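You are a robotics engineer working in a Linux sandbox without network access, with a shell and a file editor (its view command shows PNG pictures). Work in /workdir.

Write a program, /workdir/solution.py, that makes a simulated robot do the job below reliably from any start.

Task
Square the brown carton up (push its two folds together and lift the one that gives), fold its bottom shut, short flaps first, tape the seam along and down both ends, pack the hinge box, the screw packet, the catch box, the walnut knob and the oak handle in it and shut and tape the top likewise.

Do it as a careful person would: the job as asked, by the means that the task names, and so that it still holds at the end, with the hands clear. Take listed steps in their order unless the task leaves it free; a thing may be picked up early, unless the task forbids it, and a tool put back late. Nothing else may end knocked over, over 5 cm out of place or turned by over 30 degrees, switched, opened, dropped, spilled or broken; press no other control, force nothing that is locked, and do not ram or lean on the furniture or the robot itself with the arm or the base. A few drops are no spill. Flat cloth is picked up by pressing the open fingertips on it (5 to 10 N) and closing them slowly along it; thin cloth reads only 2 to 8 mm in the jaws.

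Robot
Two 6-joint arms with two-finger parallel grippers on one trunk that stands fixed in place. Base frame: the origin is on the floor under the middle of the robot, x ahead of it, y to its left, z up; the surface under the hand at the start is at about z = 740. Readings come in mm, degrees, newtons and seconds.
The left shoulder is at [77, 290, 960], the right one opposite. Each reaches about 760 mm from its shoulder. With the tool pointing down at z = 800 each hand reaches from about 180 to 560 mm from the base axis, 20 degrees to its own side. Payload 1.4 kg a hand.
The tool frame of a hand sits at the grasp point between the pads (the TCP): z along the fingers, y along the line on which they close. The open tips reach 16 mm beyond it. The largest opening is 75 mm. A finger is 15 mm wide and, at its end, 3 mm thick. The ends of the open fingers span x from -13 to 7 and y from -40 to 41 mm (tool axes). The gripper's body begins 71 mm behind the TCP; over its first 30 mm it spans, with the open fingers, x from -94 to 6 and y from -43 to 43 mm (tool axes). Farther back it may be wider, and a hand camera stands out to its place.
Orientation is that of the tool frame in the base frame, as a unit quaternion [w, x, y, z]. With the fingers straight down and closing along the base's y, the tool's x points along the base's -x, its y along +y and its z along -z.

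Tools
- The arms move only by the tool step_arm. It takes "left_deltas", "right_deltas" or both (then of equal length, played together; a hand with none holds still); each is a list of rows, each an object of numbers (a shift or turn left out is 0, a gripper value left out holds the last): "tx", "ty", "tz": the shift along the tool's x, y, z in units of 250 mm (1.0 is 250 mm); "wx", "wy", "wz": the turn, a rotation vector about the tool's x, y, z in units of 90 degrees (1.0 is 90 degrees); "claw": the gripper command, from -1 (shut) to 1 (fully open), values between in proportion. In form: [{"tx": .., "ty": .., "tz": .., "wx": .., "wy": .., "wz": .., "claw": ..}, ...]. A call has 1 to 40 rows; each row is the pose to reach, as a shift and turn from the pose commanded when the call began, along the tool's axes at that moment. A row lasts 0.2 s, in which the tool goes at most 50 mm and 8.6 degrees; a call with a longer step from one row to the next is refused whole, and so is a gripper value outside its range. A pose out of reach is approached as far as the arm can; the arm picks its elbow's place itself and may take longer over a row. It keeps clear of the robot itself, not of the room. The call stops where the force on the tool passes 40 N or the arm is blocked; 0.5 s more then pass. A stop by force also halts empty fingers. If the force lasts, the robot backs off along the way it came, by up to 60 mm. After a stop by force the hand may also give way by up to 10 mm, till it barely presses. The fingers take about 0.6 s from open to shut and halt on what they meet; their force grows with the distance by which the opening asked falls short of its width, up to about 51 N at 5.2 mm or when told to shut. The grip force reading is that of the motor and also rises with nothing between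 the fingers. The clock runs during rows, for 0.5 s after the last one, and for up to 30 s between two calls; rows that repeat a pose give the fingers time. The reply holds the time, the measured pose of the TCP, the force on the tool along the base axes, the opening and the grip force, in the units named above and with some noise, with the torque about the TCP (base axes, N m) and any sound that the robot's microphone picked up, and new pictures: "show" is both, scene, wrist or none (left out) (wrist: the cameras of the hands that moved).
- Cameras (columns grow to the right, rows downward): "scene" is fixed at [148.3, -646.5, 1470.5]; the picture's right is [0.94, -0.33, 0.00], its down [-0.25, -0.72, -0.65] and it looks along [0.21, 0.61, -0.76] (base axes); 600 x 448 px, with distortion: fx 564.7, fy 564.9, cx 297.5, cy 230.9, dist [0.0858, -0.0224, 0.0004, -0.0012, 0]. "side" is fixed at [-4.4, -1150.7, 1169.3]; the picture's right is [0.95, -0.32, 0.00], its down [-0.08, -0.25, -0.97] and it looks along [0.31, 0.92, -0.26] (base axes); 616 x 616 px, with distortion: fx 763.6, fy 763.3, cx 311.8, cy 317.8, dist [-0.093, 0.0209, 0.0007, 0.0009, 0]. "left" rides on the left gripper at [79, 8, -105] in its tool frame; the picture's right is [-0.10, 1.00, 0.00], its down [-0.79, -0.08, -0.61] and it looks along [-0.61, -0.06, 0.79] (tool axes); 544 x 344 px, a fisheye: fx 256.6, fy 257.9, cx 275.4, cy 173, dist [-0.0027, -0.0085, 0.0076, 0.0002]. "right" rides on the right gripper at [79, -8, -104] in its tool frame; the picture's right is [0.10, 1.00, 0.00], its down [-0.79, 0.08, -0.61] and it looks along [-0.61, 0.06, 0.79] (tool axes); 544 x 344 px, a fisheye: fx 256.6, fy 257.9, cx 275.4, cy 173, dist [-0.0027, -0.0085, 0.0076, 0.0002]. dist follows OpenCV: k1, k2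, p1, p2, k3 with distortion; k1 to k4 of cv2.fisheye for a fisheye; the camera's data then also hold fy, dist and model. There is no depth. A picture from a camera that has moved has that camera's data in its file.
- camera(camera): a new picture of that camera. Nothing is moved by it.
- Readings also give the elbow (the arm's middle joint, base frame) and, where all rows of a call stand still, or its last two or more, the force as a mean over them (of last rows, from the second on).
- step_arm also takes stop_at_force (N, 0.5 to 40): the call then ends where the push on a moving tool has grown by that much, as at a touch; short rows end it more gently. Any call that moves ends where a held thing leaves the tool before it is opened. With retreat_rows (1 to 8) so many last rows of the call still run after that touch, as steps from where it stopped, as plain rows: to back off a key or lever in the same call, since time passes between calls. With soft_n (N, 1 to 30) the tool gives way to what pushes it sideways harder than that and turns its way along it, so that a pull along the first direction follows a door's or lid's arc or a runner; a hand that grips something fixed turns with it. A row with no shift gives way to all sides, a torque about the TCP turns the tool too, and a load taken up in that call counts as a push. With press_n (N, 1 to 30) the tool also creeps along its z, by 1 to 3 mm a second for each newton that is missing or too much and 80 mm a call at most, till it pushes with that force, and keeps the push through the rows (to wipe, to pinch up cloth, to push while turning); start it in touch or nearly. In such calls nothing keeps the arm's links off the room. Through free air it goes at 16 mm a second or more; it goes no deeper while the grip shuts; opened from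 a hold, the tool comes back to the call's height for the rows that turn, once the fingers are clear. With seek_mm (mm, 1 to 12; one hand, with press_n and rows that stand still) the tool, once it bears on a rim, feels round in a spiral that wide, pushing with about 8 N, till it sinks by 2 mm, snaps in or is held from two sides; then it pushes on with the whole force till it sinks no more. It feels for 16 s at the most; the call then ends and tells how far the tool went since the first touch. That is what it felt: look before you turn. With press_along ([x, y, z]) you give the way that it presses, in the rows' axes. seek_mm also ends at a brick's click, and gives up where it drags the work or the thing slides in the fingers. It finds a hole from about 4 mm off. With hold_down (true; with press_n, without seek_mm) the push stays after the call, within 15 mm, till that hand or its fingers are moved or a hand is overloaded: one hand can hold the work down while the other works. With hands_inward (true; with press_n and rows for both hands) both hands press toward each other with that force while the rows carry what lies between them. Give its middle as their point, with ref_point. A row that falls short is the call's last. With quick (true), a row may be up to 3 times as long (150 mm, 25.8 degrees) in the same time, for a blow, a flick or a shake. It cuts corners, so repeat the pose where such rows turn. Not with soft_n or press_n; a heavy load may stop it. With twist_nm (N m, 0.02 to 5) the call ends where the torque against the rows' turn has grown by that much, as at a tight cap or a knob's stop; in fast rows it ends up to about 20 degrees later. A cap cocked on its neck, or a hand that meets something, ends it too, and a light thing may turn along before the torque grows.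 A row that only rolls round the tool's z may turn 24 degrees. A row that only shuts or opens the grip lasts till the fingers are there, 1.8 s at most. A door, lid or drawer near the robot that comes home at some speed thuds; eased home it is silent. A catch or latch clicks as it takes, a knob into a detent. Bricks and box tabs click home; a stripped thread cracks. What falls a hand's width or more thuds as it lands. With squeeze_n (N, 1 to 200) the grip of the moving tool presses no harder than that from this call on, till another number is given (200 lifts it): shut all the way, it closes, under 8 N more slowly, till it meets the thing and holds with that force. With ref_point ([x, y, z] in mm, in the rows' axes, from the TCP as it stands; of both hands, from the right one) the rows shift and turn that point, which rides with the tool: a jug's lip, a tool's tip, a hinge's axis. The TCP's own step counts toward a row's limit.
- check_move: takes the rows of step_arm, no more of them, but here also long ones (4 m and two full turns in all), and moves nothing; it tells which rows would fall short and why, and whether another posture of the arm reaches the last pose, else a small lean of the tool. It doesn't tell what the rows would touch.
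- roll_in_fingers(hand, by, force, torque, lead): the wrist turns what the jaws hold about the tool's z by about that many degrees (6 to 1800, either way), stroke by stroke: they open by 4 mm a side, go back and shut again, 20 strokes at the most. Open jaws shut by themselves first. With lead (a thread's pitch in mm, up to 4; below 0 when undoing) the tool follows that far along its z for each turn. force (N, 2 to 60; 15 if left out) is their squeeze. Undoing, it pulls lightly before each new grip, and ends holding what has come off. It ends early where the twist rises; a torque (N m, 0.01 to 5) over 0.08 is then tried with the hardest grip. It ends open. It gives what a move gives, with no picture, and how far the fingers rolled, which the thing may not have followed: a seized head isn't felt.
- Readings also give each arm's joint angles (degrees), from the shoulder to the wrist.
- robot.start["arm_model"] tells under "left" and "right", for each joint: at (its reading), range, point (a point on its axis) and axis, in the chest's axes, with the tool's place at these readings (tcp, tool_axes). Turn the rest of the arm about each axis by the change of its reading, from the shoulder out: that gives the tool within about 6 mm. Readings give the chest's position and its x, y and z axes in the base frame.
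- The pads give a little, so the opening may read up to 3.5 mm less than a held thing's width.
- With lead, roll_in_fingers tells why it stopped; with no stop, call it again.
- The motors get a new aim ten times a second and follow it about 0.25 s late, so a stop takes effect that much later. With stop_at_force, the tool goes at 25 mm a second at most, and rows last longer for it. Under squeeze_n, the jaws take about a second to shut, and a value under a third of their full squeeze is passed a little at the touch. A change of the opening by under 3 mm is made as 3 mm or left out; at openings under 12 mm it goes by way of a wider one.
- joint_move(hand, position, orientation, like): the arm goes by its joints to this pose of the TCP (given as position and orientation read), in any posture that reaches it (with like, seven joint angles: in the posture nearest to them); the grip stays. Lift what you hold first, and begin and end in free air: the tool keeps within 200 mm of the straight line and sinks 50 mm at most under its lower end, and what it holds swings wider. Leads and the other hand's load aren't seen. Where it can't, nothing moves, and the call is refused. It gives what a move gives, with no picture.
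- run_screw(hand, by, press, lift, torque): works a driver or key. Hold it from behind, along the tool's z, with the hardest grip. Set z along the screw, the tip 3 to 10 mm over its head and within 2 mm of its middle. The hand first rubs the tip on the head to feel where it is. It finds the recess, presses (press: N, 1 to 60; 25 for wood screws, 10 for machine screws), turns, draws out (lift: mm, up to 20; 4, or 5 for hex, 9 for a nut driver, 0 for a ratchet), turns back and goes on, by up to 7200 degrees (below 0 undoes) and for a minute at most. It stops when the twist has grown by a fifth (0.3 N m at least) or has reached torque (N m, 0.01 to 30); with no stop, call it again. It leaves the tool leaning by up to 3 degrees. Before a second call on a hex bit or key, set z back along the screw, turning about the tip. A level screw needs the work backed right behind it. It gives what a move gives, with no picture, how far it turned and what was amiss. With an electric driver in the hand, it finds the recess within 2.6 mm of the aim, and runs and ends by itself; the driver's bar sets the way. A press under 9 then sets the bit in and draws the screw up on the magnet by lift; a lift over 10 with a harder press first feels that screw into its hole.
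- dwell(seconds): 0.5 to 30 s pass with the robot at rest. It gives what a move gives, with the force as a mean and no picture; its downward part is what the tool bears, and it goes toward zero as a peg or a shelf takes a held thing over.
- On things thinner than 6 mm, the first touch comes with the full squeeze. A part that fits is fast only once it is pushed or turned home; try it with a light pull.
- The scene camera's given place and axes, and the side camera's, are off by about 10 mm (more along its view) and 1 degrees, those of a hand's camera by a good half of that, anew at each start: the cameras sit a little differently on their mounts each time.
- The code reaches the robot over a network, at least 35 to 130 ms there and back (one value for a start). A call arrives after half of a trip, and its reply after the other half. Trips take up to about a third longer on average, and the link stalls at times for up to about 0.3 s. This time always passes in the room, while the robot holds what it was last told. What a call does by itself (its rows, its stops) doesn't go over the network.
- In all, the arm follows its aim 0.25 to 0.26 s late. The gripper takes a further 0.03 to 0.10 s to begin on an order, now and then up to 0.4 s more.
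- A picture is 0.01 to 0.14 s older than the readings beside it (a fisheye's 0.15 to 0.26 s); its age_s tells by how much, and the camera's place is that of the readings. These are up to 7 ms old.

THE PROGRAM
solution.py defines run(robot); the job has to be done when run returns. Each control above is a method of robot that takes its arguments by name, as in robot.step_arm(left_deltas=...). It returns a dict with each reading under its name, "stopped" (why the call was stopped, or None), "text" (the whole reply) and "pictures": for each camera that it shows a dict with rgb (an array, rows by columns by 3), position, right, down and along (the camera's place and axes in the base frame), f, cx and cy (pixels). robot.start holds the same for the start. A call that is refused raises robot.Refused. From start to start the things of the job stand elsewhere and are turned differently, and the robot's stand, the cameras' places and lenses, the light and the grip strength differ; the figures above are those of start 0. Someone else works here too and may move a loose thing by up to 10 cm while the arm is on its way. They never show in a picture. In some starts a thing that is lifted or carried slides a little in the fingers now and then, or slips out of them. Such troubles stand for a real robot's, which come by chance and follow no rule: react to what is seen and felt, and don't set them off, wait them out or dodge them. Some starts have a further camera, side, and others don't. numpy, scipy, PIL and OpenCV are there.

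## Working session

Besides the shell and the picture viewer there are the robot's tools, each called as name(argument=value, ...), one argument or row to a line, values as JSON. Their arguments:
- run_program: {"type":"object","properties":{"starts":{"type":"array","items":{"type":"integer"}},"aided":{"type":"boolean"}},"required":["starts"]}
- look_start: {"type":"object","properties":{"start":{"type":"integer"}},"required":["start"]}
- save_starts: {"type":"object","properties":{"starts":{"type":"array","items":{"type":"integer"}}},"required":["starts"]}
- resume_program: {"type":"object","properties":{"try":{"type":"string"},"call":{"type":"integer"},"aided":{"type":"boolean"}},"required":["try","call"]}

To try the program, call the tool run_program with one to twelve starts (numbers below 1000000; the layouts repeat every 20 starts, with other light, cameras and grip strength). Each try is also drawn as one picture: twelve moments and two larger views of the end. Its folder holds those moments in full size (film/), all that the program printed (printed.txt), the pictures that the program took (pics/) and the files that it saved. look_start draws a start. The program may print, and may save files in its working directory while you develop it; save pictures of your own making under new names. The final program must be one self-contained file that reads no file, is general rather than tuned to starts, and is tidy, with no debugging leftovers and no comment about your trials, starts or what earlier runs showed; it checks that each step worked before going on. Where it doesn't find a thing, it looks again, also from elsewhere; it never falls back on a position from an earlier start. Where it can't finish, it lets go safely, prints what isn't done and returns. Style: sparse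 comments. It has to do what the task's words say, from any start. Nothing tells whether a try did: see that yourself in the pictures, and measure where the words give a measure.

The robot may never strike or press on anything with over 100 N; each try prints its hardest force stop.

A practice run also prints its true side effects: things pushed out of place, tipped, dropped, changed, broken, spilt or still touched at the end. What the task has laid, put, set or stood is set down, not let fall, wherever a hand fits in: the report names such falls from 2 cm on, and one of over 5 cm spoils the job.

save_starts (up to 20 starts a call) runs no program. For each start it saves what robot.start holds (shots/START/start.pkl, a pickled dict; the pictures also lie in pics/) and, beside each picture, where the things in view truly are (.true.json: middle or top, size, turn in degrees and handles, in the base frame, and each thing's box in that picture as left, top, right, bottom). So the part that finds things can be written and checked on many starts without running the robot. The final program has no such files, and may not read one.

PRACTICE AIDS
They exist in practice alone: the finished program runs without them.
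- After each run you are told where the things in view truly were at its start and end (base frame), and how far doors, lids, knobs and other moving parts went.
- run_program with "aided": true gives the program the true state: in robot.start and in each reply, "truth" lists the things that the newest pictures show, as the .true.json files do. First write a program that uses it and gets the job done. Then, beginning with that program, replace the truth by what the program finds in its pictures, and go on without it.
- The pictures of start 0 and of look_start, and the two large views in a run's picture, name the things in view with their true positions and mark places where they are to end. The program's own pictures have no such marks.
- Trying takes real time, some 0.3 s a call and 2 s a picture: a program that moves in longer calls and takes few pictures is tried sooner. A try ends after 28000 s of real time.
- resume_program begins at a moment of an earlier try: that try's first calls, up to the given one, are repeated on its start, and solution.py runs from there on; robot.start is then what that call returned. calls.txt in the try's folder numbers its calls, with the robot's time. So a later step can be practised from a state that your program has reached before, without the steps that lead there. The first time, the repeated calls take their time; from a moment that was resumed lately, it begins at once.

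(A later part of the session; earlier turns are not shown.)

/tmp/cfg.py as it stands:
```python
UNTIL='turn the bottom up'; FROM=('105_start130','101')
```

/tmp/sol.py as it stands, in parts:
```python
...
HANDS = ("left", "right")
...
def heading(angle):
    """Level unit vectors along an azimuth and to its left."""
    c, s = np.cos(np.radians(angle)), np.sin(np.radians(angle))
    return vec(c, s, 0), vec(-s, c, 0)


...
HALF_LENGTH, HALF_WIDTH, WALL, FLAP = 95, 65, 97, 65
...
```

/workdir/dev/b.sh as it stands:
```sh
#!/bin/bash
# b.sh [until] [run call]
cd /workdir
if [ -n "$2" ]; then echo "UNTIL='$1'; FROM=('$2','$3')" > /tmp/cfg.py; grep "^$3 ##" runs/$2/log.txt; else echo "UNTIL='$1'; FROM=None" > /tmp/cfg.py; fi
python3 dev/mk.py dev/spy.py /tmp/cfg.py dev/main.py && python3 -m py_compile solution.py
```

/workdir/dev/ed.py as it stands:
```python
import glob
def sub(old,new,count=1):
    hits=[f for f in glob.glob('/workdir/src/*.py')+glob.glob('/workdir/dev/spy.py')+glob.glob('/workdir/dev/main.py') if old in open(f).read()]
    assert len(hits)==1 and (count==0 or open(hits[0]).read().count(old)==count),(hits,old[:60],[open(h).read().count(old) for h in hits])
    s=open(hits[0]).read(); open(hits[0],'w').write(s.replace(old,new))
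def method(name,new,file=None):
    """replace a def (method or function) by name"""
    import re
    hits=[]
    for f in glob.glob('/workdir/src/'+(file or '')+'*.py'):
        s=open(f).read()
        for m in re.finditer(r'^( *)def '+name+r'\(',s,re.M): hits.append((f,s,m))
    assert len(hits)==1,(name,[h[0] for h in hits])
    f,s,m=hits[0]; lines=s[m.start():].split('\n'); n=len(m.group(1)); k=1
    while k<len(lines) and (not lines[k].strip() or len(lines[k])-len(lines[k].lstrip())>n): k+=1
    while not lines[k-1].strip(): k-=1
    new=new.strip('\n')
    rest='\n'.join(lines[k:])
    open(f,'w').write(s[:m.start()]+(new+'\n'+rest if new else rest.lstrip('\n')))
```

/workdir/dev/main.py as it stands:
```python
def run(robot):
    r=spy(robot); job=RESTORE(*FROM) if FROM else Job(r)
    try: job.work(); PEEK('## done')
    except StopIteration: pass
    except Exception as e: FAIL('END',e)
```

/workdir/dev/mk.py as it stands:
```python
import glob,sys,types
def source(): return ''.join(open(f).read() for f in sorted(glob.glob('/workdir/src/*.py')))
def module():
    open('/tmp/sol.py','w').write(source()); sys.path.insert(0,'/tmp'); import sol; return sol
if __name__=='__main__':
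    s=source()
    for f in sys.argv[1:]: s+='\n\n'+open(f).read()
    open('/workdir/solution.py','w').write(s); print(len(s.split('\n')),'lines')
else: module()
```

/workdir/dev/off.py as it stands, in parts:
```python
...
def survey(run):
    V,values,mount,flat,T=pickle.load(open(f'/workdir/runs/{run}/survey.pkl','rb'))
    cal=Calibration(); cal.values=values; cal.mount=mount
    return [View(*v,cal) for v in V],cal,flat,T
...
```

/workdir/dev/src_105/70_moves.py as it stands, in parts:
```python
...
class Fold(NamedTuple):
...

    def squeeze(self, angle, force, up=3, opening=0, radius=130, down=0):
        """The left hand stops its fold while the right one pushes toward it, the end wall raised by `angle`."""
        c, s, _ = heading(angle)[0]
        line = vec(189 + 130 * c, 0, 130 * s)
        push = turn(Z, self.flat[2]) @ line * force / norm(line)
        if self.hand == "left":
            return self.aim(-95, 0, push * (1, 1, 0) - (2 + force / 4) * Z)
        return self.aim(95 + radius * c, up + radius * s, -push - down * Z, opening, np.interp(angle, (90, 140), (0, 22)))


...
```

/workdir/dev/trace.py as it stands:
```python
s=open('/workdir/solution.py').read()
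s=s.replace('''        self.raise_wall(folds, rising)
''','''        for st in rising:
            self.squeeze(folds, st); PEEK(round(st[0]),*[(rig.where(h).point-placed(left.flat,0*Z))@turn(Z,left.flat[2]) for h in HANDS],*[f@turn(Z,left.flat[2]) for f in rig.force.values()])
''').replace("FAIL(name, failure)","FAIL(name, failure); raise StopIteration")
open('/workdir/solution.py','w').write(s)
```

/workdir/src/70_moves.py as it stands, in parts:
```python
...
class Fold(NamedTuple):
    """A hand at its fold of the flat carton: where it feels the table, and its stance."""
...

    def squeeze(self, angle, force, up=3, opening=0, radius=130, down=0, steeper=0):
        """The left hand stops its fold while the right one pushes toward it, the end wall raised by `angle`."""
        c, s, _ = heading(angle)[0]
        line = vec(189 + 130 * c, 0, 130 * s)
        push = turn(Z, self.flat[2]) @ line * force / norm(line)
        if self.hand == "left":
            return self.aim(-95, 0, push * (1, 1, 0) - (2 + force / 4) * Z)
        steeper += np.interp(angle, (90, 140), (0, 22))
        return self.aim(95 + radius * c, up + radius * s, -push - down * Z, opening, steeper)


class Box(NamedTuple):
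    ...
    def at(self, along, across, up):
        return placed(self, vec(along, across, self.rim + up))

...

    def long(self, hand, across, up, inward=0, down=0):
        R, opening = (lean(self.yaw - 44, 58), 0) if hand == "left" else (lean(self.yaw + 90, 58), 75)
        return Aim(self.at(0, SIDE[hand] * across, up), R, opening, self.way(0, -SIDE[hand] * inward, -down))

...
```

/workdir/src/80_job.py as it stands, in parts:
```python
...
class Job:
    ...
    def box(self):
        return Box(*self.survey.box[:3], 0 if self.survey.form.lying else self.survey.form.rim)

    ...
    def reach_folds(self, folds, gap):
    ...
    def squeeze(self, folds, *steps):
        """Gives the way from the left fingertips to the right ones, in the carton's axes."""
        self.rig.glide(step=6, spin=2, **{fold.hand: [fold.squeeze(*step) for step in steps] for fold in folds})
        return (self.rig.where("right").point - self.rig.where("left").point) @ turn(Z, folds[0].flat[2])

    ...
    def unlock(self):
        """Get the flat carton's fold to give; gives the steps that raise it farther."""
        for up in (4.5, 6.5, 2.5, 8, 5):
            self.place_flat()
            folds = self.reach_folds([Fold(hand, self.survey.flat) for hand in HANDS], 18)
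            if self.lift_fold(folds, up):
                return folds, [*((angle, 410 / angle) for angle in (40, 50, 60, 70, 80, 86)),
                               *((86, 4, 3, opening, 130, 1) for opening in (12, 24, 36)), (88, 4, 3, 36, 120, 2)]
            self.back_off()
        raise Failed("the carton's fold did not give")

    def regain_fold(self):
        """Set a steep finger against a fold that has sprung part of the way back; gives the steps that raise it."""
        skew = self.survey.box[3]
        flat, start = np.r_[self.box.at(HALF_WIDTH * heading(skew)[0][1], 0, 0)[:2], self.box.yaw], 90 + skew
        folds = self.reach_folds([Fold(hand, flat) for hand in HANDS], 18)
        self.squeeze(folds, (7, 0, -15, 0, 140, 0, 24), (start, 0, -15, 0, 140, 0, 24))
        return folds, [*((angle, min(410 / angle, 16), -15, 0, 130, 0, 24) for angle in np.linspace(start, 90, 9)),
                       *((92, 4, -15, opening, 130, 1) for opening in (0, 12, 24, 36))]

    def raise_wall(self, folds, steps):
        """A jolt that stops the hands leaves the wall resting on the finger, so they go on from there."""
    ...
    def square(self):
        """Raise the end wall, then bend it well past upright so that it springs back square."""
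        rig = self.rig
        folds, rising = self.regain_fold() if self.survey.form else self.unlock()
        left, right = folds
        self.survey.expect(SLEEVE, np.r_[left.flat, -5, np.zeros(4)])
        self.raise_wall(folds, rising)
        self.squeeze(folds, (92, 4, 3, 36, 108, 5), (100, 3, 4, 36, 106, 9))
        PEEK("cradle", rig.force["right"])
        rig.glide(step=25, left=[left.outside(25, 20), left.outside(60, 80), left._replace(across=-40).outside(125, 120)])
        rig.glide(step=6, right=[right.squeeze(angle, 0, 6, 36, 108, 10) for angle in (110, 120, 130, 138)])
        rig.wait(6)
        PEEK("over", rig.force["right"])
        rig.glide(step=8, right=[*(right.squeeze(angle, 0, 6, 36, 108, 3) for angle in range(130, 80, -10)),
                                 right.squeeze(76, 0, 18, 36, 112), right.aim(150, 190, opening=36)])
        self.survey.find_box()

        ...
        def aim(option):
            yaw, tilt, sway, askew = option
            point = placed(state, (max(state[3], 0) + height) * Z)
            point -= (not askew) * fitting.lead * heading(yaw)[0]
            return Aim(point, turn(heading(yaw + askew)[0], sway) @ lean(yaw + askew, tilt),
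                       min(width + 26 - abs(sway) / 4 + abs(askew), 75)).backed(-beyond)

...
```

resume_program(
  try="105_start130",
  call=101,
  aided=true,
)

```text
start 130: the program ran to its end; ended at 297 s after 35 calls; force stops 0; side effects: none; picture: runs/112_start130/film.png
truly, at the start (base frame, mm): brown carton middle [390.0, -185.0, 742.0], turned -111.0 degrees; hinge box middle [609.0, 149.0, 761.0], turned -39.0 degrees; brown carton inside top [350.0, -169.0, 808.0], turned -111.0 degrees; screw packet middle [562.0, 67.0, 763.0], turned -28.0 degrees; catch box middle [476.0, 125.0, 759.0], turned -35.0 degrees; walnut knob middle [517.0, 210.0, 765.0], turned -123.0 degrees; oak handle middle [420.0, 216.0, 760.0], turned -117.0 degrees; brown carton left bottom flap middle [329.0, -128.0, 748.0], turned to 0.0 degrees (shut 90.0, open 0.0); brown carton front bottom flap middle [314.0, -155.0, 742.0], turned to 0.0 degrees (shut 90.0, open 0.0); brown carton left wall middle [401.0, -157.0, 748.0], turned to 2.0 degrees (shut 90.0, open 0.0); brown carton back bottom flap middle [266.0, -276.0, 750.0], turned to 0.0 degrees (shut 90.0, open 0.0); brown carton left top flap middle [473.0, -185.0, 748.0], turned to 0.0 degrees (shut 90.0, open 0.0); brown carton back wall middle [342.0, -306.0, 750.0], turned to 178.0 degrees (shut 90.0, open 0.0); brown carton front top flap middle [465.0, -214.0, 742.0], turned to 0.0 degrees (shut 90.0, open 0.0); brown carton right bottom flap middle [259.0, -305.0, 744.0], turned to -0.0 degrees (shut 90.0, open 0.0); brown carton right wall middle [331.0, -334.0, 744.0], turned to 2.0 degrees (shut 90.0, open 0.0)
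truly, at the end (base frame, mm): hinge box middle [609.0, 149.0, 761.0], turned -39.0 degrees; brown carton inside top [380.0, -44.0, 809.0], turned -105.0 degrees; screw packet middle [562.0, 67.0, 763.0], turned -28.0 degrees; catch box middle [476.0, 125.0, 759.0], turned -35.0 degrees; walnut knob middle [517.0, 211.0, 765.0], turned -123.0 degrees; oak handle middle [420.0, 217.0, 760.0], turned -117.0 degrees; brown carton back wall middle [391.0, -164.0, 810.0], turned to 150.3 degrees (shut 90.0, open 0.0); brown carton back bottom flap middle [312.0, -142.0, 810.0], turned to 0.0 degrees (shut 90.0, open 0.0); brown carton back top flap middle [469.0, -185.0, 810.0], turned to 0.0 degrees (shut 90.0, open 0.0); brown carton right wall middle [380.0, -202.0, 774.0], turned to 29.7 degrees (shut 90.0, open 0.0); brown carton right bottom flap middle [306.0, -181.0, 774.0], turned to -0.0 degrees (shut 90.0, open 0.0); brown carton right top flap middle [455.0, -222.0, 774.0], turned to 0.0 degrees (shut 90.0, open 0.0); brown carton left bottom flap middle [356.0, 4.0, 778.0], turned to 0.0 degrees (shut 90.0, open 0.0); brown carton left wall middle [431.0, -17.0, 778.0], turned to 29.7 degrees (shut 90.0, open 0.0); brown carton front bottom flap middle [342.0, -33.0, 743.0], turned to 1.3 degrees (shut 90.0, open 0.0); brown carton left top flap middle [506.0, -37.0, 778.0], turned to 0.8 degrees (shut 90.0, open 0.0)
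truly, parts that move: brown carton left bottom flap turns from 90 (shut) to 0 (open) degrees: 0 at the start, 0 to 0 on the way, 0 at the end; brown carton front bottom flap turns from 90 (shut) to 0 (open) degrees: 0 at the start, 0 to 1.3 on the way, 1.3 at the end; brown carton left wall turns from 90 (shut) to 0 (open) degrees: 2 at the start, 2 to 85 on the way, 29.7 at the end; brown carton back bottom flap turns from 90 (shut) to 0 (open) degrees: 0 at the start, 0 to 0 on the way, 0 at the end; brown carton left top flap turns from 90 (shut) to 0 (open) degrees: 0 at the start, 0 to 0.8 on the way, 0.8 at the end; brown carton back wall turns from 90 (shut) to 0 (open) degrees: 178 at the start, 95 to 178 on the way, 150.3 at the end; brown carton front top flap turns from 90 (shut) to 0 (open) degrees: 0 at the start, 0 to 0.1 on the way, 0.1 at the end; brown carton right bottom flap turns from 90 (shut) to 0 (open) degrees: -0 at the start, -0 to -0 on the way, -0 at the end
FAILED 135 square the carton the carton does not rest as it should
```

```bash
cd /workdir; cat runs/112_start130/log.txt | cut -c1-200 | head -22
```

```text
101 ## square the carton 0
108 still there 0.86 0.78
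110 floor -0.08 1.50 [-3.5  2.7  3.4] [-0.8 -2.5  7.3] 0.00 0.00
116 cradle [-0.5 -1.1  1.8] | C[398, -169, 800] y-105 t36 bb-0? fb0 lb0 rb0 bt0 lt0 rt-0 lw43 rw43 
120 over [-0.7 -0.6  0.1] | C[421, -54, 742] y-105 t0 bb0 fb0? lb0 rb-0 bt0 lt1 rt0 lw30 rw30 
126 box [ 395.8 -122.7 -105.5   -5.8   12.7   11.    12.7   -2.2] 0.39 | [ 405.5 -109.5] -105.4 | C[421, -54, 742] y-105 t0 bb0 fb1 lb0 rb-0 bt0 lt1 rt0? lw30 rw30 
135 box [ 397.1 -120.  -104.4   -2.5   13.1    8.7   10.7   12. ] 0.33 | [ 405.5 -109.5] -105.40111 | C[421, -54, 742] y-105 t0? bb0 fb1 lb0 rb-0 bt0 lt1 rt0 lw30 rw30 
135 FAILED square the carton the carton does not rest as it should [('square', 1679), ('find_box', 1177)]
136 failed [[1.4, -1.2, 0.8], [-0.01, 0.02, -0.03], [0.8, -0.3, 1.6], [0.01, 0.05, -0.03]] | C[421, -54, 742] y-105 t0? bb0 fb1 lb0 rb-0 bt0 lt1 rt0 lw30 rw30 
```

```bash
cd /workdir; cat > /tmp/e.py <<'E'
from ed import *
sub('''down=0, steeper=0):
        """The left''','''down=0):
        """The left''')
sub('''        steeper += np.interp(angle, (90, 140), (0, 22))
        return self.aim(95 + radius * c, up + radius * s, -push - down * Z, opening, steeper)''','''        return self.aim(95 + radius * c, up + radius * s, -push - down * Z, opening, np.interp(angle, (90, 140), (0, 22)))''')
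method('regain_fold','''
    def regain_fold(self):
        """Set the jaws astride a fold that has sprung part of the way back; they open as it rises, lest it jam."""
        skew = self.survey.box[3]
        flat, start = np.r_[self.box.at(HALF_WIDTH * heading(skew)[0][1], 0, 0)[:2], self.box.yaw], 90 + skew
        folds = self.reach_folds([Fold(hand, flat) for hand in HANDS], 18)
        self.squeeze(folds, (start, 0, -3, 22, 160), (start, 0, -5, 22))
        return folds, [(angle, min(410 / angle, 16), 0, max(22, 45 * heading(angle)[0][1]), 108, 1)
                       for angle in np.linspace(start, 88, 9)]
''')
E
dev/py /tmp/e.py; dev/b.sh "turn the bottom up" 105_start130 101; python3 dev/trace.py
```

```text
101 ## square the carton 365
2322 lines
```

resume_program(
  try="105_start130",
  call=101,
  aided=true,
)

```text
start 130: the program ran to its end; ended at 255 s after 31 calls; force stops 1, the hardest at 53 N; side effects: fit carton right is still touched; fit carton back is still touched; fit carton left is still touched; picture: runs/113_start130/film.png
truly, at the start (base frame, mm): brown carton middle [390.0, -185.0, 742.0], turned -111.0 degrees; hinge box middle [609.0, 149.0, 761.0], turned -39.0 degrees; brown carton inside top [350.0, -169.0, 808.0], turned -111.0 degrees; screw packet middle [562.0, 67.0, 763.0], turned -28.0 degrees; catch box middle [476.0, 125.0, 759.0], turned -35.0 degrees; walnut knob middle [517.0, 210.0, 765.0], turned -123.0 degrees; oak handle middle [420.0, 216.0, 760.0], turned -117.0 degrees; brown carton left bottom flap middle [329.0, -128.0, 748.0], turned to 0.0 degrees (shut 90.0, open 0.0); brown carton front bottom flap middle [314.0, -155.0, 742.0], turned to 0.0 degrees (shut 90.0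, open 0.0); brown carton left wall middle [401.0, -157.0, 748.0], turned to 2.0 degrees (shut 90.0, open 0.0); brown carton back bottom flap middle [266.0, -276.0, 750.0], turned to 0.0 degrees (shut 90.0, open 0.0); brown carton left top flap middle [473.0, -185.0, 748.0], turned to 0.0 degrees (shut 90.0, open 0.0); brown carton back wall middle [342.0, -306.0, 750.0], turned to 178.0 degrees (shut 90.0, open 0.0); brown carton front top flap middle [465.0, -214.0, 742.0], turned to 0.0 degrees (shut 90.0, open 0.0); brown carton right bottom flap middle [259.0, -305.0, 744.0], turned to -0.0 degrees (shut 90.0, open 0.0); brown carton right wall middle [331.0, -334.0, 744.0], turned to 2.0 degrees (shut 90.0, open 0.0)
truly, at the end (base frame, mm): brown carton middle [398.0, -175.0, 785.0], turned -106.0 degrees; hinge box middle [609.0, 149.0, 761.0], turned -39.0 degrees; brown carton inside top [366.0, -135.0, 844.0], turned -106.0 degrees; screw packet middle [562.0, 67.0, 763.0], turned -28.0 degrees; catch box middle [476.0, 125.0, 759.0], turned -35.0 degrees; walnut knob middle [517.0, 210.0, 765.0], turned -123.0 degrees; oak handle middle [420.0, 216.0, 760.0], turned -117.0 degrees; brown carton right wall middle [362.0, -301.0, 874.0], turned to 18.5 degrees (shut 90.0, open 0.0); brown carton back wall middle [373.0, -262.0, 880.0], turned to 161.5 degrees (shut 90.0, open 0.0); brown carton left wall middle [409.0, -136.0, 791.0], turned to 18.5 degrees (shut 90.0, open 0.0); brown carton right bottom flap middle [287.0, -280.0, 874.0], turned to 0.0 degrees (shut 90.0, open 0.0); brown carton right top flap middle [436.0, -323.0, 874.0], turned to 0.0 degrees (shut 90.0, open 0.0); brown carton back bottom flap middle [295.0, -239.0, 880.0], turned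 to 0.0 degrees (shut 90.0, open 0.0); brown carton back top flap middle [451.0, -284.0, 881.0], turned to 0.0 degrees (shut 90.0, open 0.0); brown carton left top flap middle [484.0, -157.0, 791.0], turned to 0.0 degrees (shut 90.0, open 0.0); brown carton left bottom flap middle [335.0, -114.0, 791.0], turned to -0.0 degrees (shut 90.0, open 0.0)
truly, parts that move: brown carton left bottom flap turns from 90 (shut) to 0 (open) degrees: 0 at the start, 0 to 0 on the way, -0 at the end; brown carton front bottom flap turns from 90 (shut) to 0 (open) degrees: 0 at the start, 0 to 0.4 on the way, 0.4 at the end; brown carton left wall turns from 90 (shut) to 0 (open) degrees: 2 at the start, 2 to 38.2 on the way, 18.5 at the end; brown carton back bottom flap turns from 90 (shut) to 0 (open) degrees: 0 at the start, 0 to 0 on the way, 0 at the end; brown carton left top flap turns from 90 (shut) to 0 (open) degrees: 0 at the start, 0 to 0 on the way, 0 at the end; brown carton back wall turns from 90 (shut) to 0 (open) degrees: 178 at the start, 141.8 to 178 on the way, 161.5 at the end; brown carton front top flap turns from 90 (shut) to 0 (open) degrees: 0 at the start, 0 to 0.1 on the way, 0.1 at the end; brown carton right bottom flap turns from 90 (shut) to 0 (open) degrees: -0 at the start, -0 to -0 on the way, 0 at the end
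FAILED 131 square the carton a move ended early: stopped in row 2 (right hand): the force
```

```bash
cd /workdir; cat runs/113_start130/log.txt | cut -c1-200 | head -22
```

```text
101 ## square the carton 0
108 still there 0.87 0.75
110 floor -0.32 1.27 [-3.7  1.9  4.3] [-0.5 -3.3  7.2] 0.00 0.00
114 10 [-101.5   -0.7   -0.3] [197.5  -2.9  29. ] [-22.6   1.7  10.5] [27.3  0.3  4.3] | C[399, -178, 742] y-106 t0 bb-0 lb-0 rb0 bt-0 lt0 rt0 lw13 rw13 
116 20 [-101.8   -0.4    0.2] [193.1  -2.   43.5] [-21.2   3.1   9.9] [24.2  1.3  5.7] | C[399, -178, 742] y-105 t0 bb-0 lb-0 rb0 bt-0 lt0 rt0 lw20 rw20 
118 30 [-97.1  -0.1   0.2] [169.1  -4.6  76.3] [-18.4  -1.8   7.2] [21.5  0.6 14.4] | C[396, -182, 742] y-106 t0 bb0 lb-0 rb0 bt-0 lt0 rt0 lw38 rw38 
120 40 [-95.2  -0.9  -0. ] [158.7  -4.8  91.5] [-12.5  -1.5   6.5] [14.4 -1.2  8.9] | C[395, -185, 751] y-107 t6 bb0 lb-0 rb0 bt-0 lt0 rt0 lw34 rw34 
122 49 [-90.1   0.2   0.9] [148.   -2.7 102.8] [-5.7  2.6  1.5] [13.5  0.6  8.1] | C[394, -189, 760] y-106 t11 bb0 lb-0 rb0 bt-0 lt0 rt0 lw29 rw29 
124 59 [-88.5  -1.5  -0.1] [130.9   0.7 112.5] [-3.5  3.   1.4] [9.6 3.5 4.2] | C[396, -189, 770] y-105 t17 bb0 lb-0 rb0 bt0 lt0 rt-0 lw24 rw24 
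126 69 [-88.4  -1.    0.4] [114.9  -0.5 116.9] [-0.9  2.5  1.4] [3.  0.5 0.2] | C[396, -188, 776] y-105 t21 bb0 lb-0 rb0 bt0 lt0 rt-0 lw22 rw22 
128 78 [-93.7   0.2   0.4] [105.5  -3.1 119.4] [-4.7 -4.1  2.9] [ 9.4 -0.3  8. ] | C[397, -182, 776] y-105 t21 bb0 lb-0 rb0 bt0 lt0 rt0 lw24 rw24 
130 88 [-96.2  -0.2  -0.3] [ 98.   -4.  123.4] [-6.5 -4.1  4.8] [27.1  1.1 18.8] | C[398, -179, 777] y-106 t22 bb0 lb-0 rb0 bt0 lt0 rt0 lw26 rw26 
131   > stopped in row 2 (right hand): the force on the tool passed its limit at 53 N (the readings are from after the stop); the commanded pose is now the measured one
131 FAILED square the carton a move ended early: stopped in row 2 (right hand): the force on the tool passed its limit at 53 N (the readings are from after the stop); the commanded pose is now the mea
132 failed [[2.3, 2.1, 1.4], [-0.03, 0.04, -0.05], [-3.2, -14.2, 13.4], [0.56, -0.31, -0.16]] | C[398, -176, 785] y-106 t27 bb0 lb-0 rb0 bt0 lt0 rt0 lw18 rw18 
```

```bash
cd /workdir; cat > /tmp/e.py <<'E'
from ed import *
sub('''    def squeeze(self, angle, force, up=3, opening=0, radius=130, down=0):''','''    def squeeze(self, angle, force, up=3, opening=0, radius=130, down=0, steeper=0):''')
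sub('''        return self.aim(95 + radius * c, up + radius * s, -push - down * Z, opening, np.interp(angle, (90, 140), (0, 22)))''',
'''        steeper += np.interp(angle, (90, 140), (0, 22))
        return self.aim(95 + radius * c, up + radius * s, -push - down * Z, opening, steeper)''')
sub('''                return folds, [*((angle, 410 / angle) for angle in (40, 50, 60, 70, 80, 86)),
                               *((86, 4, 3, opening, 130, 1) for opening in (12, 24, 36)), (88, 4, 3, 36, 120, 2)]
''','''                return folds, [(angle, 410 / angle) for angle in (40, 50, 60, 70, 80, 86)]
''')
method('regain_fold','''
    def regain_fold(self):
        """Set a steep finger against a fold that has sprung part of the way back; gives the steps that raise it."""
        skew = self.survey.box[3]
        flat, start = np.r_[self.box.at(HALF_WIDTH * heading(skew)[0][1], 0, 0)[:2], self.box.yaw], 90 + skew
        folds = self.reach_folds([Fold(hand, flat) for hand in HANDS], 18)
        self.squeeze(folds, *((angle, 0, -6, 0, 145, 0, 24) for angle in (4, start)))
        return folds, [*((angle, min(410 / angle, 18), -6, 0, 130, 0, 24) for angle in np.linspace(start, 86, 9)), (86, 5, -3)]
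''')
sub('''        self.squeeze(folds, (92, 4, 3, 36, 108, 5), (100, 3, 4, 36, 106, 9))
''','''        self.squeeze(folds, *((86, 4, 3, opening, 130, 1) for opening in (12, 24, 36)),
                     (88, 4, 3, 36, 120, 2), (92, 4, 3, 36, 108, 5), (100, 3, 4, 36, 106, 9))
''')
E
dev/py /tmp/e.py; dev/b.sh "turn the bottom up" 105_start130 101; python3 dev/trace.py
```

```text
101 ## square the carton 365
2322 lines
```

resume_program(
  try="105_start130",
  call=101,
  aided=true,
)

```text
start 130: the program ran to its end; ended at 291 s after 47 calls; force stops 0; side effects: none; picture: runs/114_start130/film.png
truly, at the start (base frame, mm): brown carton middle [390.0, -185.0, 742.0], turned -111.0 degrees; hinge box middle [609.0, 149.0, 761.0], turned -39.0 degrees; brown carton inside top [350.0, -169.0, 808.0], turned -111.0 degrees; screw packet middle [562.0, 67.0, 763.0], turned -28.0 degrees; catch box middle [476.0, 125.0, 759.0], turned -35.0 degrees; walnut knob middle [517.0, 210.0, 765.0], turned -123.0 degrees; oak handle middle [420.0, 216.0, 760.0], turned -117.0 degrees; brown carton left bottom flap middle [329.0, -128.0, 748.0], turned to 0.0 degrees (shut 90.0, open 0.0); brown carton front bottom flap middle [314.0, -155.0, 742.0], turned to 0.0 degrees (shut 90.0, open 0.0); brown carton left wall middle [401.0, -157.0, 748.0], turned to 2.0 degrees (shut 90.0, open 0.0); brown carton back bottom flap middle [266.0, -276.0, 750.0], turned to 0.0 degrees (shut 90.0, open 0.0); brown carton left top flap middle [473.0, -185.0, 748.0], turned to 0.0 degrees (shut 90.0, open 0.0); brown carton back wall middle [342.0, -306.0, 750.0], turned to 178.0 degrees (shut 90.0, open 0.0); brown carton front top flap middle [465.0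, -214.0, 742.0], turned to 0.0 degrees (shut 90.0, open 0.0); brown carton right bottom flap middle [259.0, -305.0, 744.0], turned to -0.0 degrees (shut 90.0, open 0.0); brown carton right wall middle [331.0, -334.0, 744.0], turned to 2.0 degrees (shut 90.0, open 0.0)
truly, at the end (base frame, mm): brown carton middle [394.0, -192.0, 742.0], turned -105.0 degrees; hinge box middle [609.0, 149.0, 761.0], turned -39.0 degrees; brown carton inside top [353.0, -181.0, 808.0], turned -105.0 degrees; screw packet middle [562.0, 67.0, 763.0], turned -28.0 degrees; catch box middle [476.0, 125.0, 759.0], turned -35.0 degrees; walnut knob middle [517.0, 210.0, 765.0], turned -123.0 degrees; oak handle middle [420.0, 216.0, 760.0], turned -117.0 degrees; brown carton back bottom flap middle [316.0, -168.0, 875.0], turned to -0.0 degrees (shut 90.0, open 0.0); brown carton back wall middle [395.0, -189.0, 875.0], turned to 88.5 degrees (shut 90.0, open 0.0); brown carton left bottom flap middle [344.0, -77.0, 809.0], turned to 0.0 degrees (shut 90.0, open 0.0); brown carton left wall middle [419.0, -97.0, 809.0], turned to 91.5 degrees (shut 90.0, open 0.0); brown carton back top flap middle [473.0, -210.0, 875.0], turned to 0.0 degrees (shut 90.0, open 0.0); brown carton right bottom flap middle [295.0, -264.0, 809.0], turned to 0.0 degrees (shut 90.0, open 0.0); brown carton right wall middle [369.0, -284.0, 809.0], turned to 91.5 degrees (shut 90.0, open 0.0); brown carton left top flap middle [494.0, -117.0, 809.0], turned to 0.0 degrees (shut 90.0, open 0.0); brown carton right top flap middle [444.0, -304.0, 809.0], turned to -0.0 degrees (shut 90.0, open 0.0)
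truly, parts that move: brown carton left bottom flap turns from 90 (shut) to 0 (open) degrees: 0 at the start, 0 to 0 on the way, 0 at the end; brown carton front bottom flap turns from 90 (shut) to 0 (open) degrees: 0 at the start, 0 to 0.4 on the way, 0.4 at the end; brown carton left wall turns from 90 (shut) to 0 (open) degrees: 2 at the start, 2 to 135 on the way, 91.5 at the end; brown carton back bottom flap turns from 90 (shut) to 0 (open) degrees: 0 at the start, 0 to 0 on the way, -0 at the end; brown carton left top flap turns from 90 (shut) to 0 (open) degrees: 0 at the start, 0 to 0 on the way, 0 at the end; brown carton back wall turns from 90 (shut) to 0 (open) degrees: 178 at the start, 45 to 178 on the way, 88.5 at the end; brown carton front top flap turns from 90 (shut) to 0 (open) degrees: 0 at the start, 0 to 0.1 on the way, 0.1 at the end; brown carton right bottom flap turns from 90 (shut) to 0 (open) degrees: -0 at the start, -0 to -0 on the way, 0 at the end
```

```bash
cd /workdir; cat runs/114_start130/log.txt | cut -c1-200 | head -22
```

```text
101 ## square the carton 0
108 still there 0.87 0.78
111 floor -0.17 1.57 [-2.6  3.3  5.1] [-0.4 -2.   6.5] 0.00 0.00
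115 10 [-94.1  -1.5   0. ] [224.7  -1.4  19.1] [-19.6  -3.2   5.8] [21.6  0.6  2.8] | C[399, -186, 742] y-106 t0 bb-0 lb0 rb0 bt0 lt0 rt-0 lw8 rw8 
117 20 [-94.   -1.5   0. ] [221.1  -0.9  37.9] [-18.7   2.9   7.1] [19.5 -0.1  4.5] | C[399, -186, 742] y-106 t0 bb-0 lb0 rb0 bt0 lt0 rt-0 lw16 rw16 
119 29 [-94.5  -1.2  -0.1] [213.4  -0.8  57.7] [-13.4   2.3   5.8] [15.6  2.1  5. ] | C[399, -186, 742] y-106 t0 bb-0 lb0 rb0 bt0 lt0 rt-0 lw25 rw25 
121 39 [-94.9  -0.8   0. ] [202.6  -1.1  75.7] [-11.9  -3.7   4.5] [11.7  0.3  5.8] | C[399, -186, 742] y-106 t0 bb-0 lb0 rb0 bt0 lt0 rt-0 lw35 rw35 
123 48 [-95.1  -0.8   0.4] [189.2   0.1  91.7] [-8.   2.8  5.1] [10.5  1.3  7. ] | C[399, -186, 742] y-106 t0 bb-0 lb0 rb0 bt0 lt0 rt-0 lw44 rw44 
125 58 [-95.8  -1.5   0.1] [173.4  -0.  104.6] [-7.8  2.4  5.4] [11.   0.5 10.2] | C[399, -186, 742] y-106 t0 bb-0 lb0 rb0 bt0 lt0 rt-0 lw53 rw53 
127 67 [-96.   -0.7   0.1] [155.   -0.1 116.4] [-6.3  2.7  5. ] [10.9  0.8 14.4] | C[399, -186, 742] y-106 t0 bb-0 lb0 rb0 bt0 lt0 rt-0 lw63 rw63 
129 77 [-95.7  -0.6  -0.1] [116.2   0.6 129.9] [-5.9 -3.7  5.1] [ 3.5  0.4 14.5] | C[399, -186, 743] y-106 t1 bb-0 lb0 rb0 bt0 lt0 rt-0 lw82 rw82 
131 86 [-96.   -0.5   0.1] [ 91.    0.7 131.9] [-4.7  2.5  4.3] [ 1.7 -1.2  8.2] | C[398, -186, 743] y-106 t1 bb-0 lb0 rb0 bt0 lt0 rt-0 lw93 rw93 
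133 86 [-96.   -0.5   0.1] [ 96.5   1.  132.9] [-6.2  2.4  5. ] [ 0.2 -1.   3.2] | C[398, -186, 743] y-106 t1 bb-0 lb0 rb0 bt0 lt0 rt-0 lw91 rw91 
135 cradle [-0.1 -0.8  8.8] | C[398, -187, 744] y-106 t1 bb-0 lb0 rb0 bt0 lt0 rt-0 lw103 rw103 
137   > stopped in row 11 (right hand): the held thing left the tool; the commanded pose is now the measured one
140 over [ 0.1 -6.8 24.3] | C[394, -190, 742] y-105 t0 bb-0 fb0 lb0 rb0 bt0 lt0? rt-0 lw135 rw135 
148 box [ 391.1 -191.  -106.6   -2.3   -7.3   -3.4  -11.1    0. ] 0.83 | [ 394.  -190.5] -105.0 | C[394, -192, 742] y-105 t0 bb-0 fb0? lb0 rb0 bt0 lt0 rt-0 lw92 rw92 
148 ## turn the bottom up 120
```

```bash
cd /workdir; grep -h "identify" runs/100_start120/log.txt runs/07[139]_*/log.txt runs/089*/log.txt | grep -o "array(\[[^]]*-[789][0-9]\.,[^,]*,[^,]*,[^,]*,[^],]*\]), 0.[6-9][0-9]*" | head; grep -h "## tape\|FAILED" runs/105_start13[56]/log.txt | cut -c1-140 | head -12; dev/b.sh "tip the carton" 105_start135 191
```

```text
159 FAILED turn the tape gun what the right hand held slipped out [('shift_gun', 1848), ('glide', 734), ('play', 743), ('send', 784)]
191 ## tape the bottom 799
203 FAILED tape the bottom what the right hand held slipped out [('tape', 1973), ('start_tape', 1913), ('travel', 882), ('glide', 734), ('pl
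292 FAILED find the carton again the tape gun was not found [('recover', 2165), ('find_gun', 1193)]
342 FAILED find the carton again the tape gun was not found [('recover', 2165), ('find_gun', 1193)]
416 FAILED find the carton again the tape gun was not found [('recover', 2165), ('find_gun', 1193)]
485 FAILED find the carton again the tape gun was not found [('recover', 2165), ('find_gun', 1193)]
530 FAILED find the carton again the tape gun was not found [('recover', 2165), ('find_gun', 1193)]
607 FAILED find the carton again the tape gun was not found [('recover', 2165), ('find_gun', 1193)]
679 FAILED find the carton again the tape gun was not found [('recover', 2165), ('find_gun', 1193)]
679 FAILED END could not find the carton again [('work', 2173)]
175 ## tape the bottom 792
191 ## tape the bottom 799
2322 lines
```

resume_program(
  try="105_start135",
  call=191,
  aided=true,
)

```text
start 135: the program ran to its end; ended at 1621 s after 507 calls; force stops 0; side effects: none; picture: runs/115_start135/film.png
truly, at the start (base frame, mm): brown carton middle [399.0, -125.0, 742.0], turned -77.0 degrees; hinge box middle [341.0, 148.0, 761.0], turned 166.0 degrees; brown carton inside top [358.0, -135.0, 808.0], turned -77.0 degrees; screw packet middle [350.0, 242.0, 763.0], turned 177.0 degrees; catch box middle [451.0, 225.0, 759.0], turned 170.0 degrees; walnut knob middle [450.0, 130.0, 765.0], turned 82.0 degrees; oak handle middle [541.0, 166.0, 760.0], turned 88.0 degrees; fittings board middle [437.0, 181.0, 744.0], turned 82.0 degrees; brown carton left bottom flap middle [317.0, -113.0, 748.0], turned to 0.0 degrees (shut 90.0, open 0.0); brown carton front bottom flap middle [320.0, -144.0, 742.0], turned to 0.0 degrees (shut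 90.0, open 0.0); brown carton left wall middle [392.0, -96.0, 748.0], turned to 2.0 degrees (shut 90.0, open 0.0); brown carton back bottom flap middle [349.0, -270.0, 750.0], turned to 0.0 degrees (shut 90.0, open 0.0); brown carton back wall middle [429.0, -251.0, 750.0], turned to 178.0 degrees (shut 90.0, open 0.0); brown carton right bottom flap middle [360.0, -298.0, 744.0], turned to -0.0 degrees (shut 90.0, open 0.0); brown carton left top flap middle [467.0, -78.0, 748.0], turned to 0.0 degrees (shut 90.0, open 0.0); brown carton front top flap middle [478.0, -106.0, 742.0], turned to 0.0 degrees (shut 90.0, open 0.0)
truly, at the end (base frame, mm): brown carton middle [376.0, -164.0, 854.0], turned -43.0 degrees; hinge box middle [341.0, 148.0, 761.0], turned 166.0 degrees; brown carton inside top [421.0, -115.0, 896.0], turned -43.0 degrees; screw packet middle [350.0, 242.0, 763.0], turned 177.0 degrees; catch box middle [451.0, 225.0, 759.0], turned 170.0 degrees; walnut knob middle [450.0, 130.0, 765.0], turned 82.0 degrees; oak handle middle [541.0, 166.0, 760.0], turned 88.0 degrees; brown carton right bottom flap middle [465.0, -157.0, 894.0], turned to 96.7 degrees (shut 90.0, open 0.0); brown carton left bottom flap middle [373.0, -68.0, 893.0], turned to 99.1 degrees (shut 90.0, open 0.0); brown carton front bottom flap middle [398.0, -140.0, 902.0], turned to 90.5 degrees (shut 90.0, open 0.0); brown carton left wall middle [348.0, -47.0, 854.0], turned to 92.7 degrees (shut 90.0, open 0.0); brown carton right wall middle [490.0, -178.0, 854.0], turned to 92.7 degrees (shut 90.0, open 0.0); brown carton back bottom flap middle [439.0, -86.0, 902.0], turned to 90.7 degrees (shut 90.0, open 0.0); brown carton back wall middle [462.0, -62.0, 854.0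], turned to 87.3 degrees (shut 90.0, open 0.0); brown carton left top flap middle [348.0, -47.0, 777.0], turned to -0.0 degrees (shut 90.0, open 0.0); brown carton right top flap middle [490.0, -179.0, 777.0], turned to 0.0 degrees (shut 90.0, open 0.0)
truly, parts that move: brown carton left bottom flap turns from 90 (shut) to 0 (open) degrees: 0 at the start, 0 to 166.3 on the way, 99.1 at the end; brown carton front bottom flap turns from 90 (shut) to 0 (open) degrees: 0 at the start, 0 to 90.6 on the way, 90.5 at the end; brown carton left wall turns from 90 (shut) to 0 (open) degrees: 2 at the start, 2 to 135 on the way, 92.7 at the end; brown carton back bottom flap turns from 90 (shut) to 0 (open) degrees: 0 at the start, -11.8 to 90.7 on the way, 90.7 at the end; brown carton back wall turns from 90 (shut) to 0 (open) degrees: 178 at the start, 45 to 178 on the way, 87.3 at the end; brown carton right bottom flap turns from 90 (shut) to 0 (open) degrees: -0 at the start, -0 to 169.9 on the way, 96.7 at the end; brown carton left top flap turns from 90 (shut) to 0 (open) degrees: 0 at the start, 0 to 0 on the way, -0 at the end; brown carton front top flap turns from 90 (shut) to 0 (open) degrees: 0 at the start, -1.2 to 1.1 on the way, -1.2 at the end
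FAILED 210 tape the bottom the carton gave way to the gun
FAILED 215 find the carton again what the right hand held slipped out
FAILED 276 tape the bottom the carton gave way to the gun
FAILED 436 tape the bottom a move ended early: out of reach
FAILED 585 tape the bottom what the right hand held slipped out
```

```bash
cd /workdir; cat runs/115_start135/log.txt | cut -c1-170 | head -52
```

```text
191 room to work 22.39
191 ## tape the bottom 490
194 gun [ 417. -542.   27.    0.] 0.74 1.07 True | [418, -538, 769] 29 t0
196 gun held 21.60 [-1.5  0.   2.1]
196 low way (170, 310, -480) 20.56
201 still there 0.84 0.84
206 press [-27.1  -2.3   3.8] [-1.1 -0.7 19. ] [100.8   0.  -47.1] [ 7.5  0.6 -3. ] 89 | C[349, -241, 854] y-47 t90 bb91 fb91 lb98 rb96 lt-0 lw88 rw88 
210 press [-27.   -2.1   4. ] [ 0.4  0.7 18.7] [ 85.2  -2.4 -46.4] [ 7.7  1.5 -4. ] 86 | C[341, -231, 854] y-44 t90 bb91 fb91 lb98 rb96 ft1 lt-0? lw88 rw88 
210 FAILED tape the bottom the carton gave way to the gun [('tape', 1995), ('start_tape', 1929)]
211 failed [[0.4, 0.7, 18.7], [-0.11, -0.06, -0.01], [6.1, -4.9, -4.0], [-0.79, -0.73, -0.12]] | C[341, -231, 854] y-44 t90 bb91 fb91 lb98 rb96 ft1 lt-0? lw88 rw88 
211 ## find the carton again 564
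215   > stopped in row 20 (right hand): the held thing left the tool; the commanded pose is now the measured one
215 FAILED find the carton again what the right hand held slipped out [('recover', 2186), ('let_go', 2173), ('travel', 882), ('glide', 734), ('play', 743), ('send', 784)]
216 failed [[1.0, -0.5, 1.0], [0.0, -0.02, 0.02], [-0.1, 0.4, -0.4], [-0.03, -0.04, 0.03]] | C[276, -174, 854] y-46 t90 bb53 fb53 lb98 rb96 ft1? lt-0? rt0 lw87 rw87 
216 ## find the carton again 589
229 identify (162, False, array([ 326., -128.,  -47.,   -2.,   50.,   90.,   49.,   90.]), 0.74) | [ 327. -130.] -46.3 | C[276, -174, 854] y-46 t90 bb53 fb53 lb98 rb96 ft
231 gun [ 499. -488.   35.    0.] 0.89 1.35 False [ 364. -622.  215.    0.] 0.85 0.70 False | [496, -488, 769] 35 t0
235 gun [ 497. -489.   34.    0.] 0.85 1.42 True [ 490. -483.   39.  -90.] 0.48 0.67 False | [496, -488, 769] 35 t0
235 room to work -22.85
235 workplace Box(x=410, y=-180, yaw=-48, rim=162) 22.39
235 ## make room at the bottom 641
235 workplace Box(x=410, y=-180, yaw=-48, rim=162) 22.39
235 bear ((60, 0), 11) ((60, 0), 9)
242 still there 0.89 0.60
257 box [ 403.8 -184.3  -43.3   -4.1   54.9   90.    50.    90. ] 0.81 | [ 408. -184.] -44.6 | C[359, -229, 854] y-44 t90 bb53 fb53 lb98 rb96 bt1? ft1 lt-0 rt0? lw87 rw87
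257 room to work 11.23
257 ## tape the bottom 706
260 gun [ 497. -491.   34.    0.] 0.76 1.09 True | [496, -488, 769] 35 t0
262 gun held 21.60 [-0.8  0.4  0. ]
262 low way (150, 335, -480) 21.23
267 still there 0.83 0.77
272 press [-27.2  -1.7   3.9] [-0.7  0.9 17.4] [101.1  -3.3 -48.1] [ 4.7 -0.5 -5. ] 88 | C[362, -225, 854] y-41 t90 bb91 fb91 lb98 rb96 bt1? ft1? lt-0 rt0? lw87 rw87 
276 press [-27.1  -1.7   3.9] [-1.   0.3 17.9] [ 80.9  -5.  -47.3] [ 7.8  0.1 -5. ] 85 | C[352, -214, 854] y-38 t90 bb91 fb91 lb98 rb96 bt1? ft1 lt-0? rt0? lw87 rw87 
276 FAILED tape the bottom the carton gave way to the gun [('tape', 1995), ('start_tape', 1929)]
277 failed [[-1.0, 0.3, 17.9], [-0.13, -0.03, -0.01], [5.7, -5.3, -5.0], [-0.7, -0.74, -0.05]] | C[352, -214, 854] y-38 t90 bb91 fb91 lb98 rb96 bt1? ft1 lt-0? rt0? lw87 r
277 ## find the carton again 789
278   > heard: rip
281   > heard: snap
282 gun laid 17 [-3.1  0.4  8.7]
296 identify (162, False, array([ 342., -112.,  -36.,   -3.,   51.,   90.,   50.,   90.]), 0.77) | [ 345.5 -113. ] -36.0 | C[303, -165, 854] y-36 t90 bb53 fb53 lb98 rb96 
296 room to work -22.38
296 workplace Box(x=410, y=-180, yaw=-48, rim=162) 22.39
296 ## make room at the bottom 863
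296 workplace Box(x=410, y=-180, yaw=-48, rim=162) 22.39
296 bear ((60, 0), 10) ((60, 0), 9)
303 still there 0.66 0.42
318 box [ 409.8 -179.3  -48.4    1.4   54.3   90.    52.1   90. ] 0.81 | [ 413.  -179.5] -47.7 | C[366, -227, 854] y-48 t90 bb53 fb53 lb98 rb96 bt1? ft1 lt-0? rt0 lw93 rw
318 room to work 22.39
318 ## tape the bottom 919
321 gun [ 497. -499.   33.    0.] 0.76 1.13 True | [497, -495, 769] 35 t0
323 gun held 21.60 [-1.   0.4  0.2]
323 low way (150, 335, -480) 25.31
```

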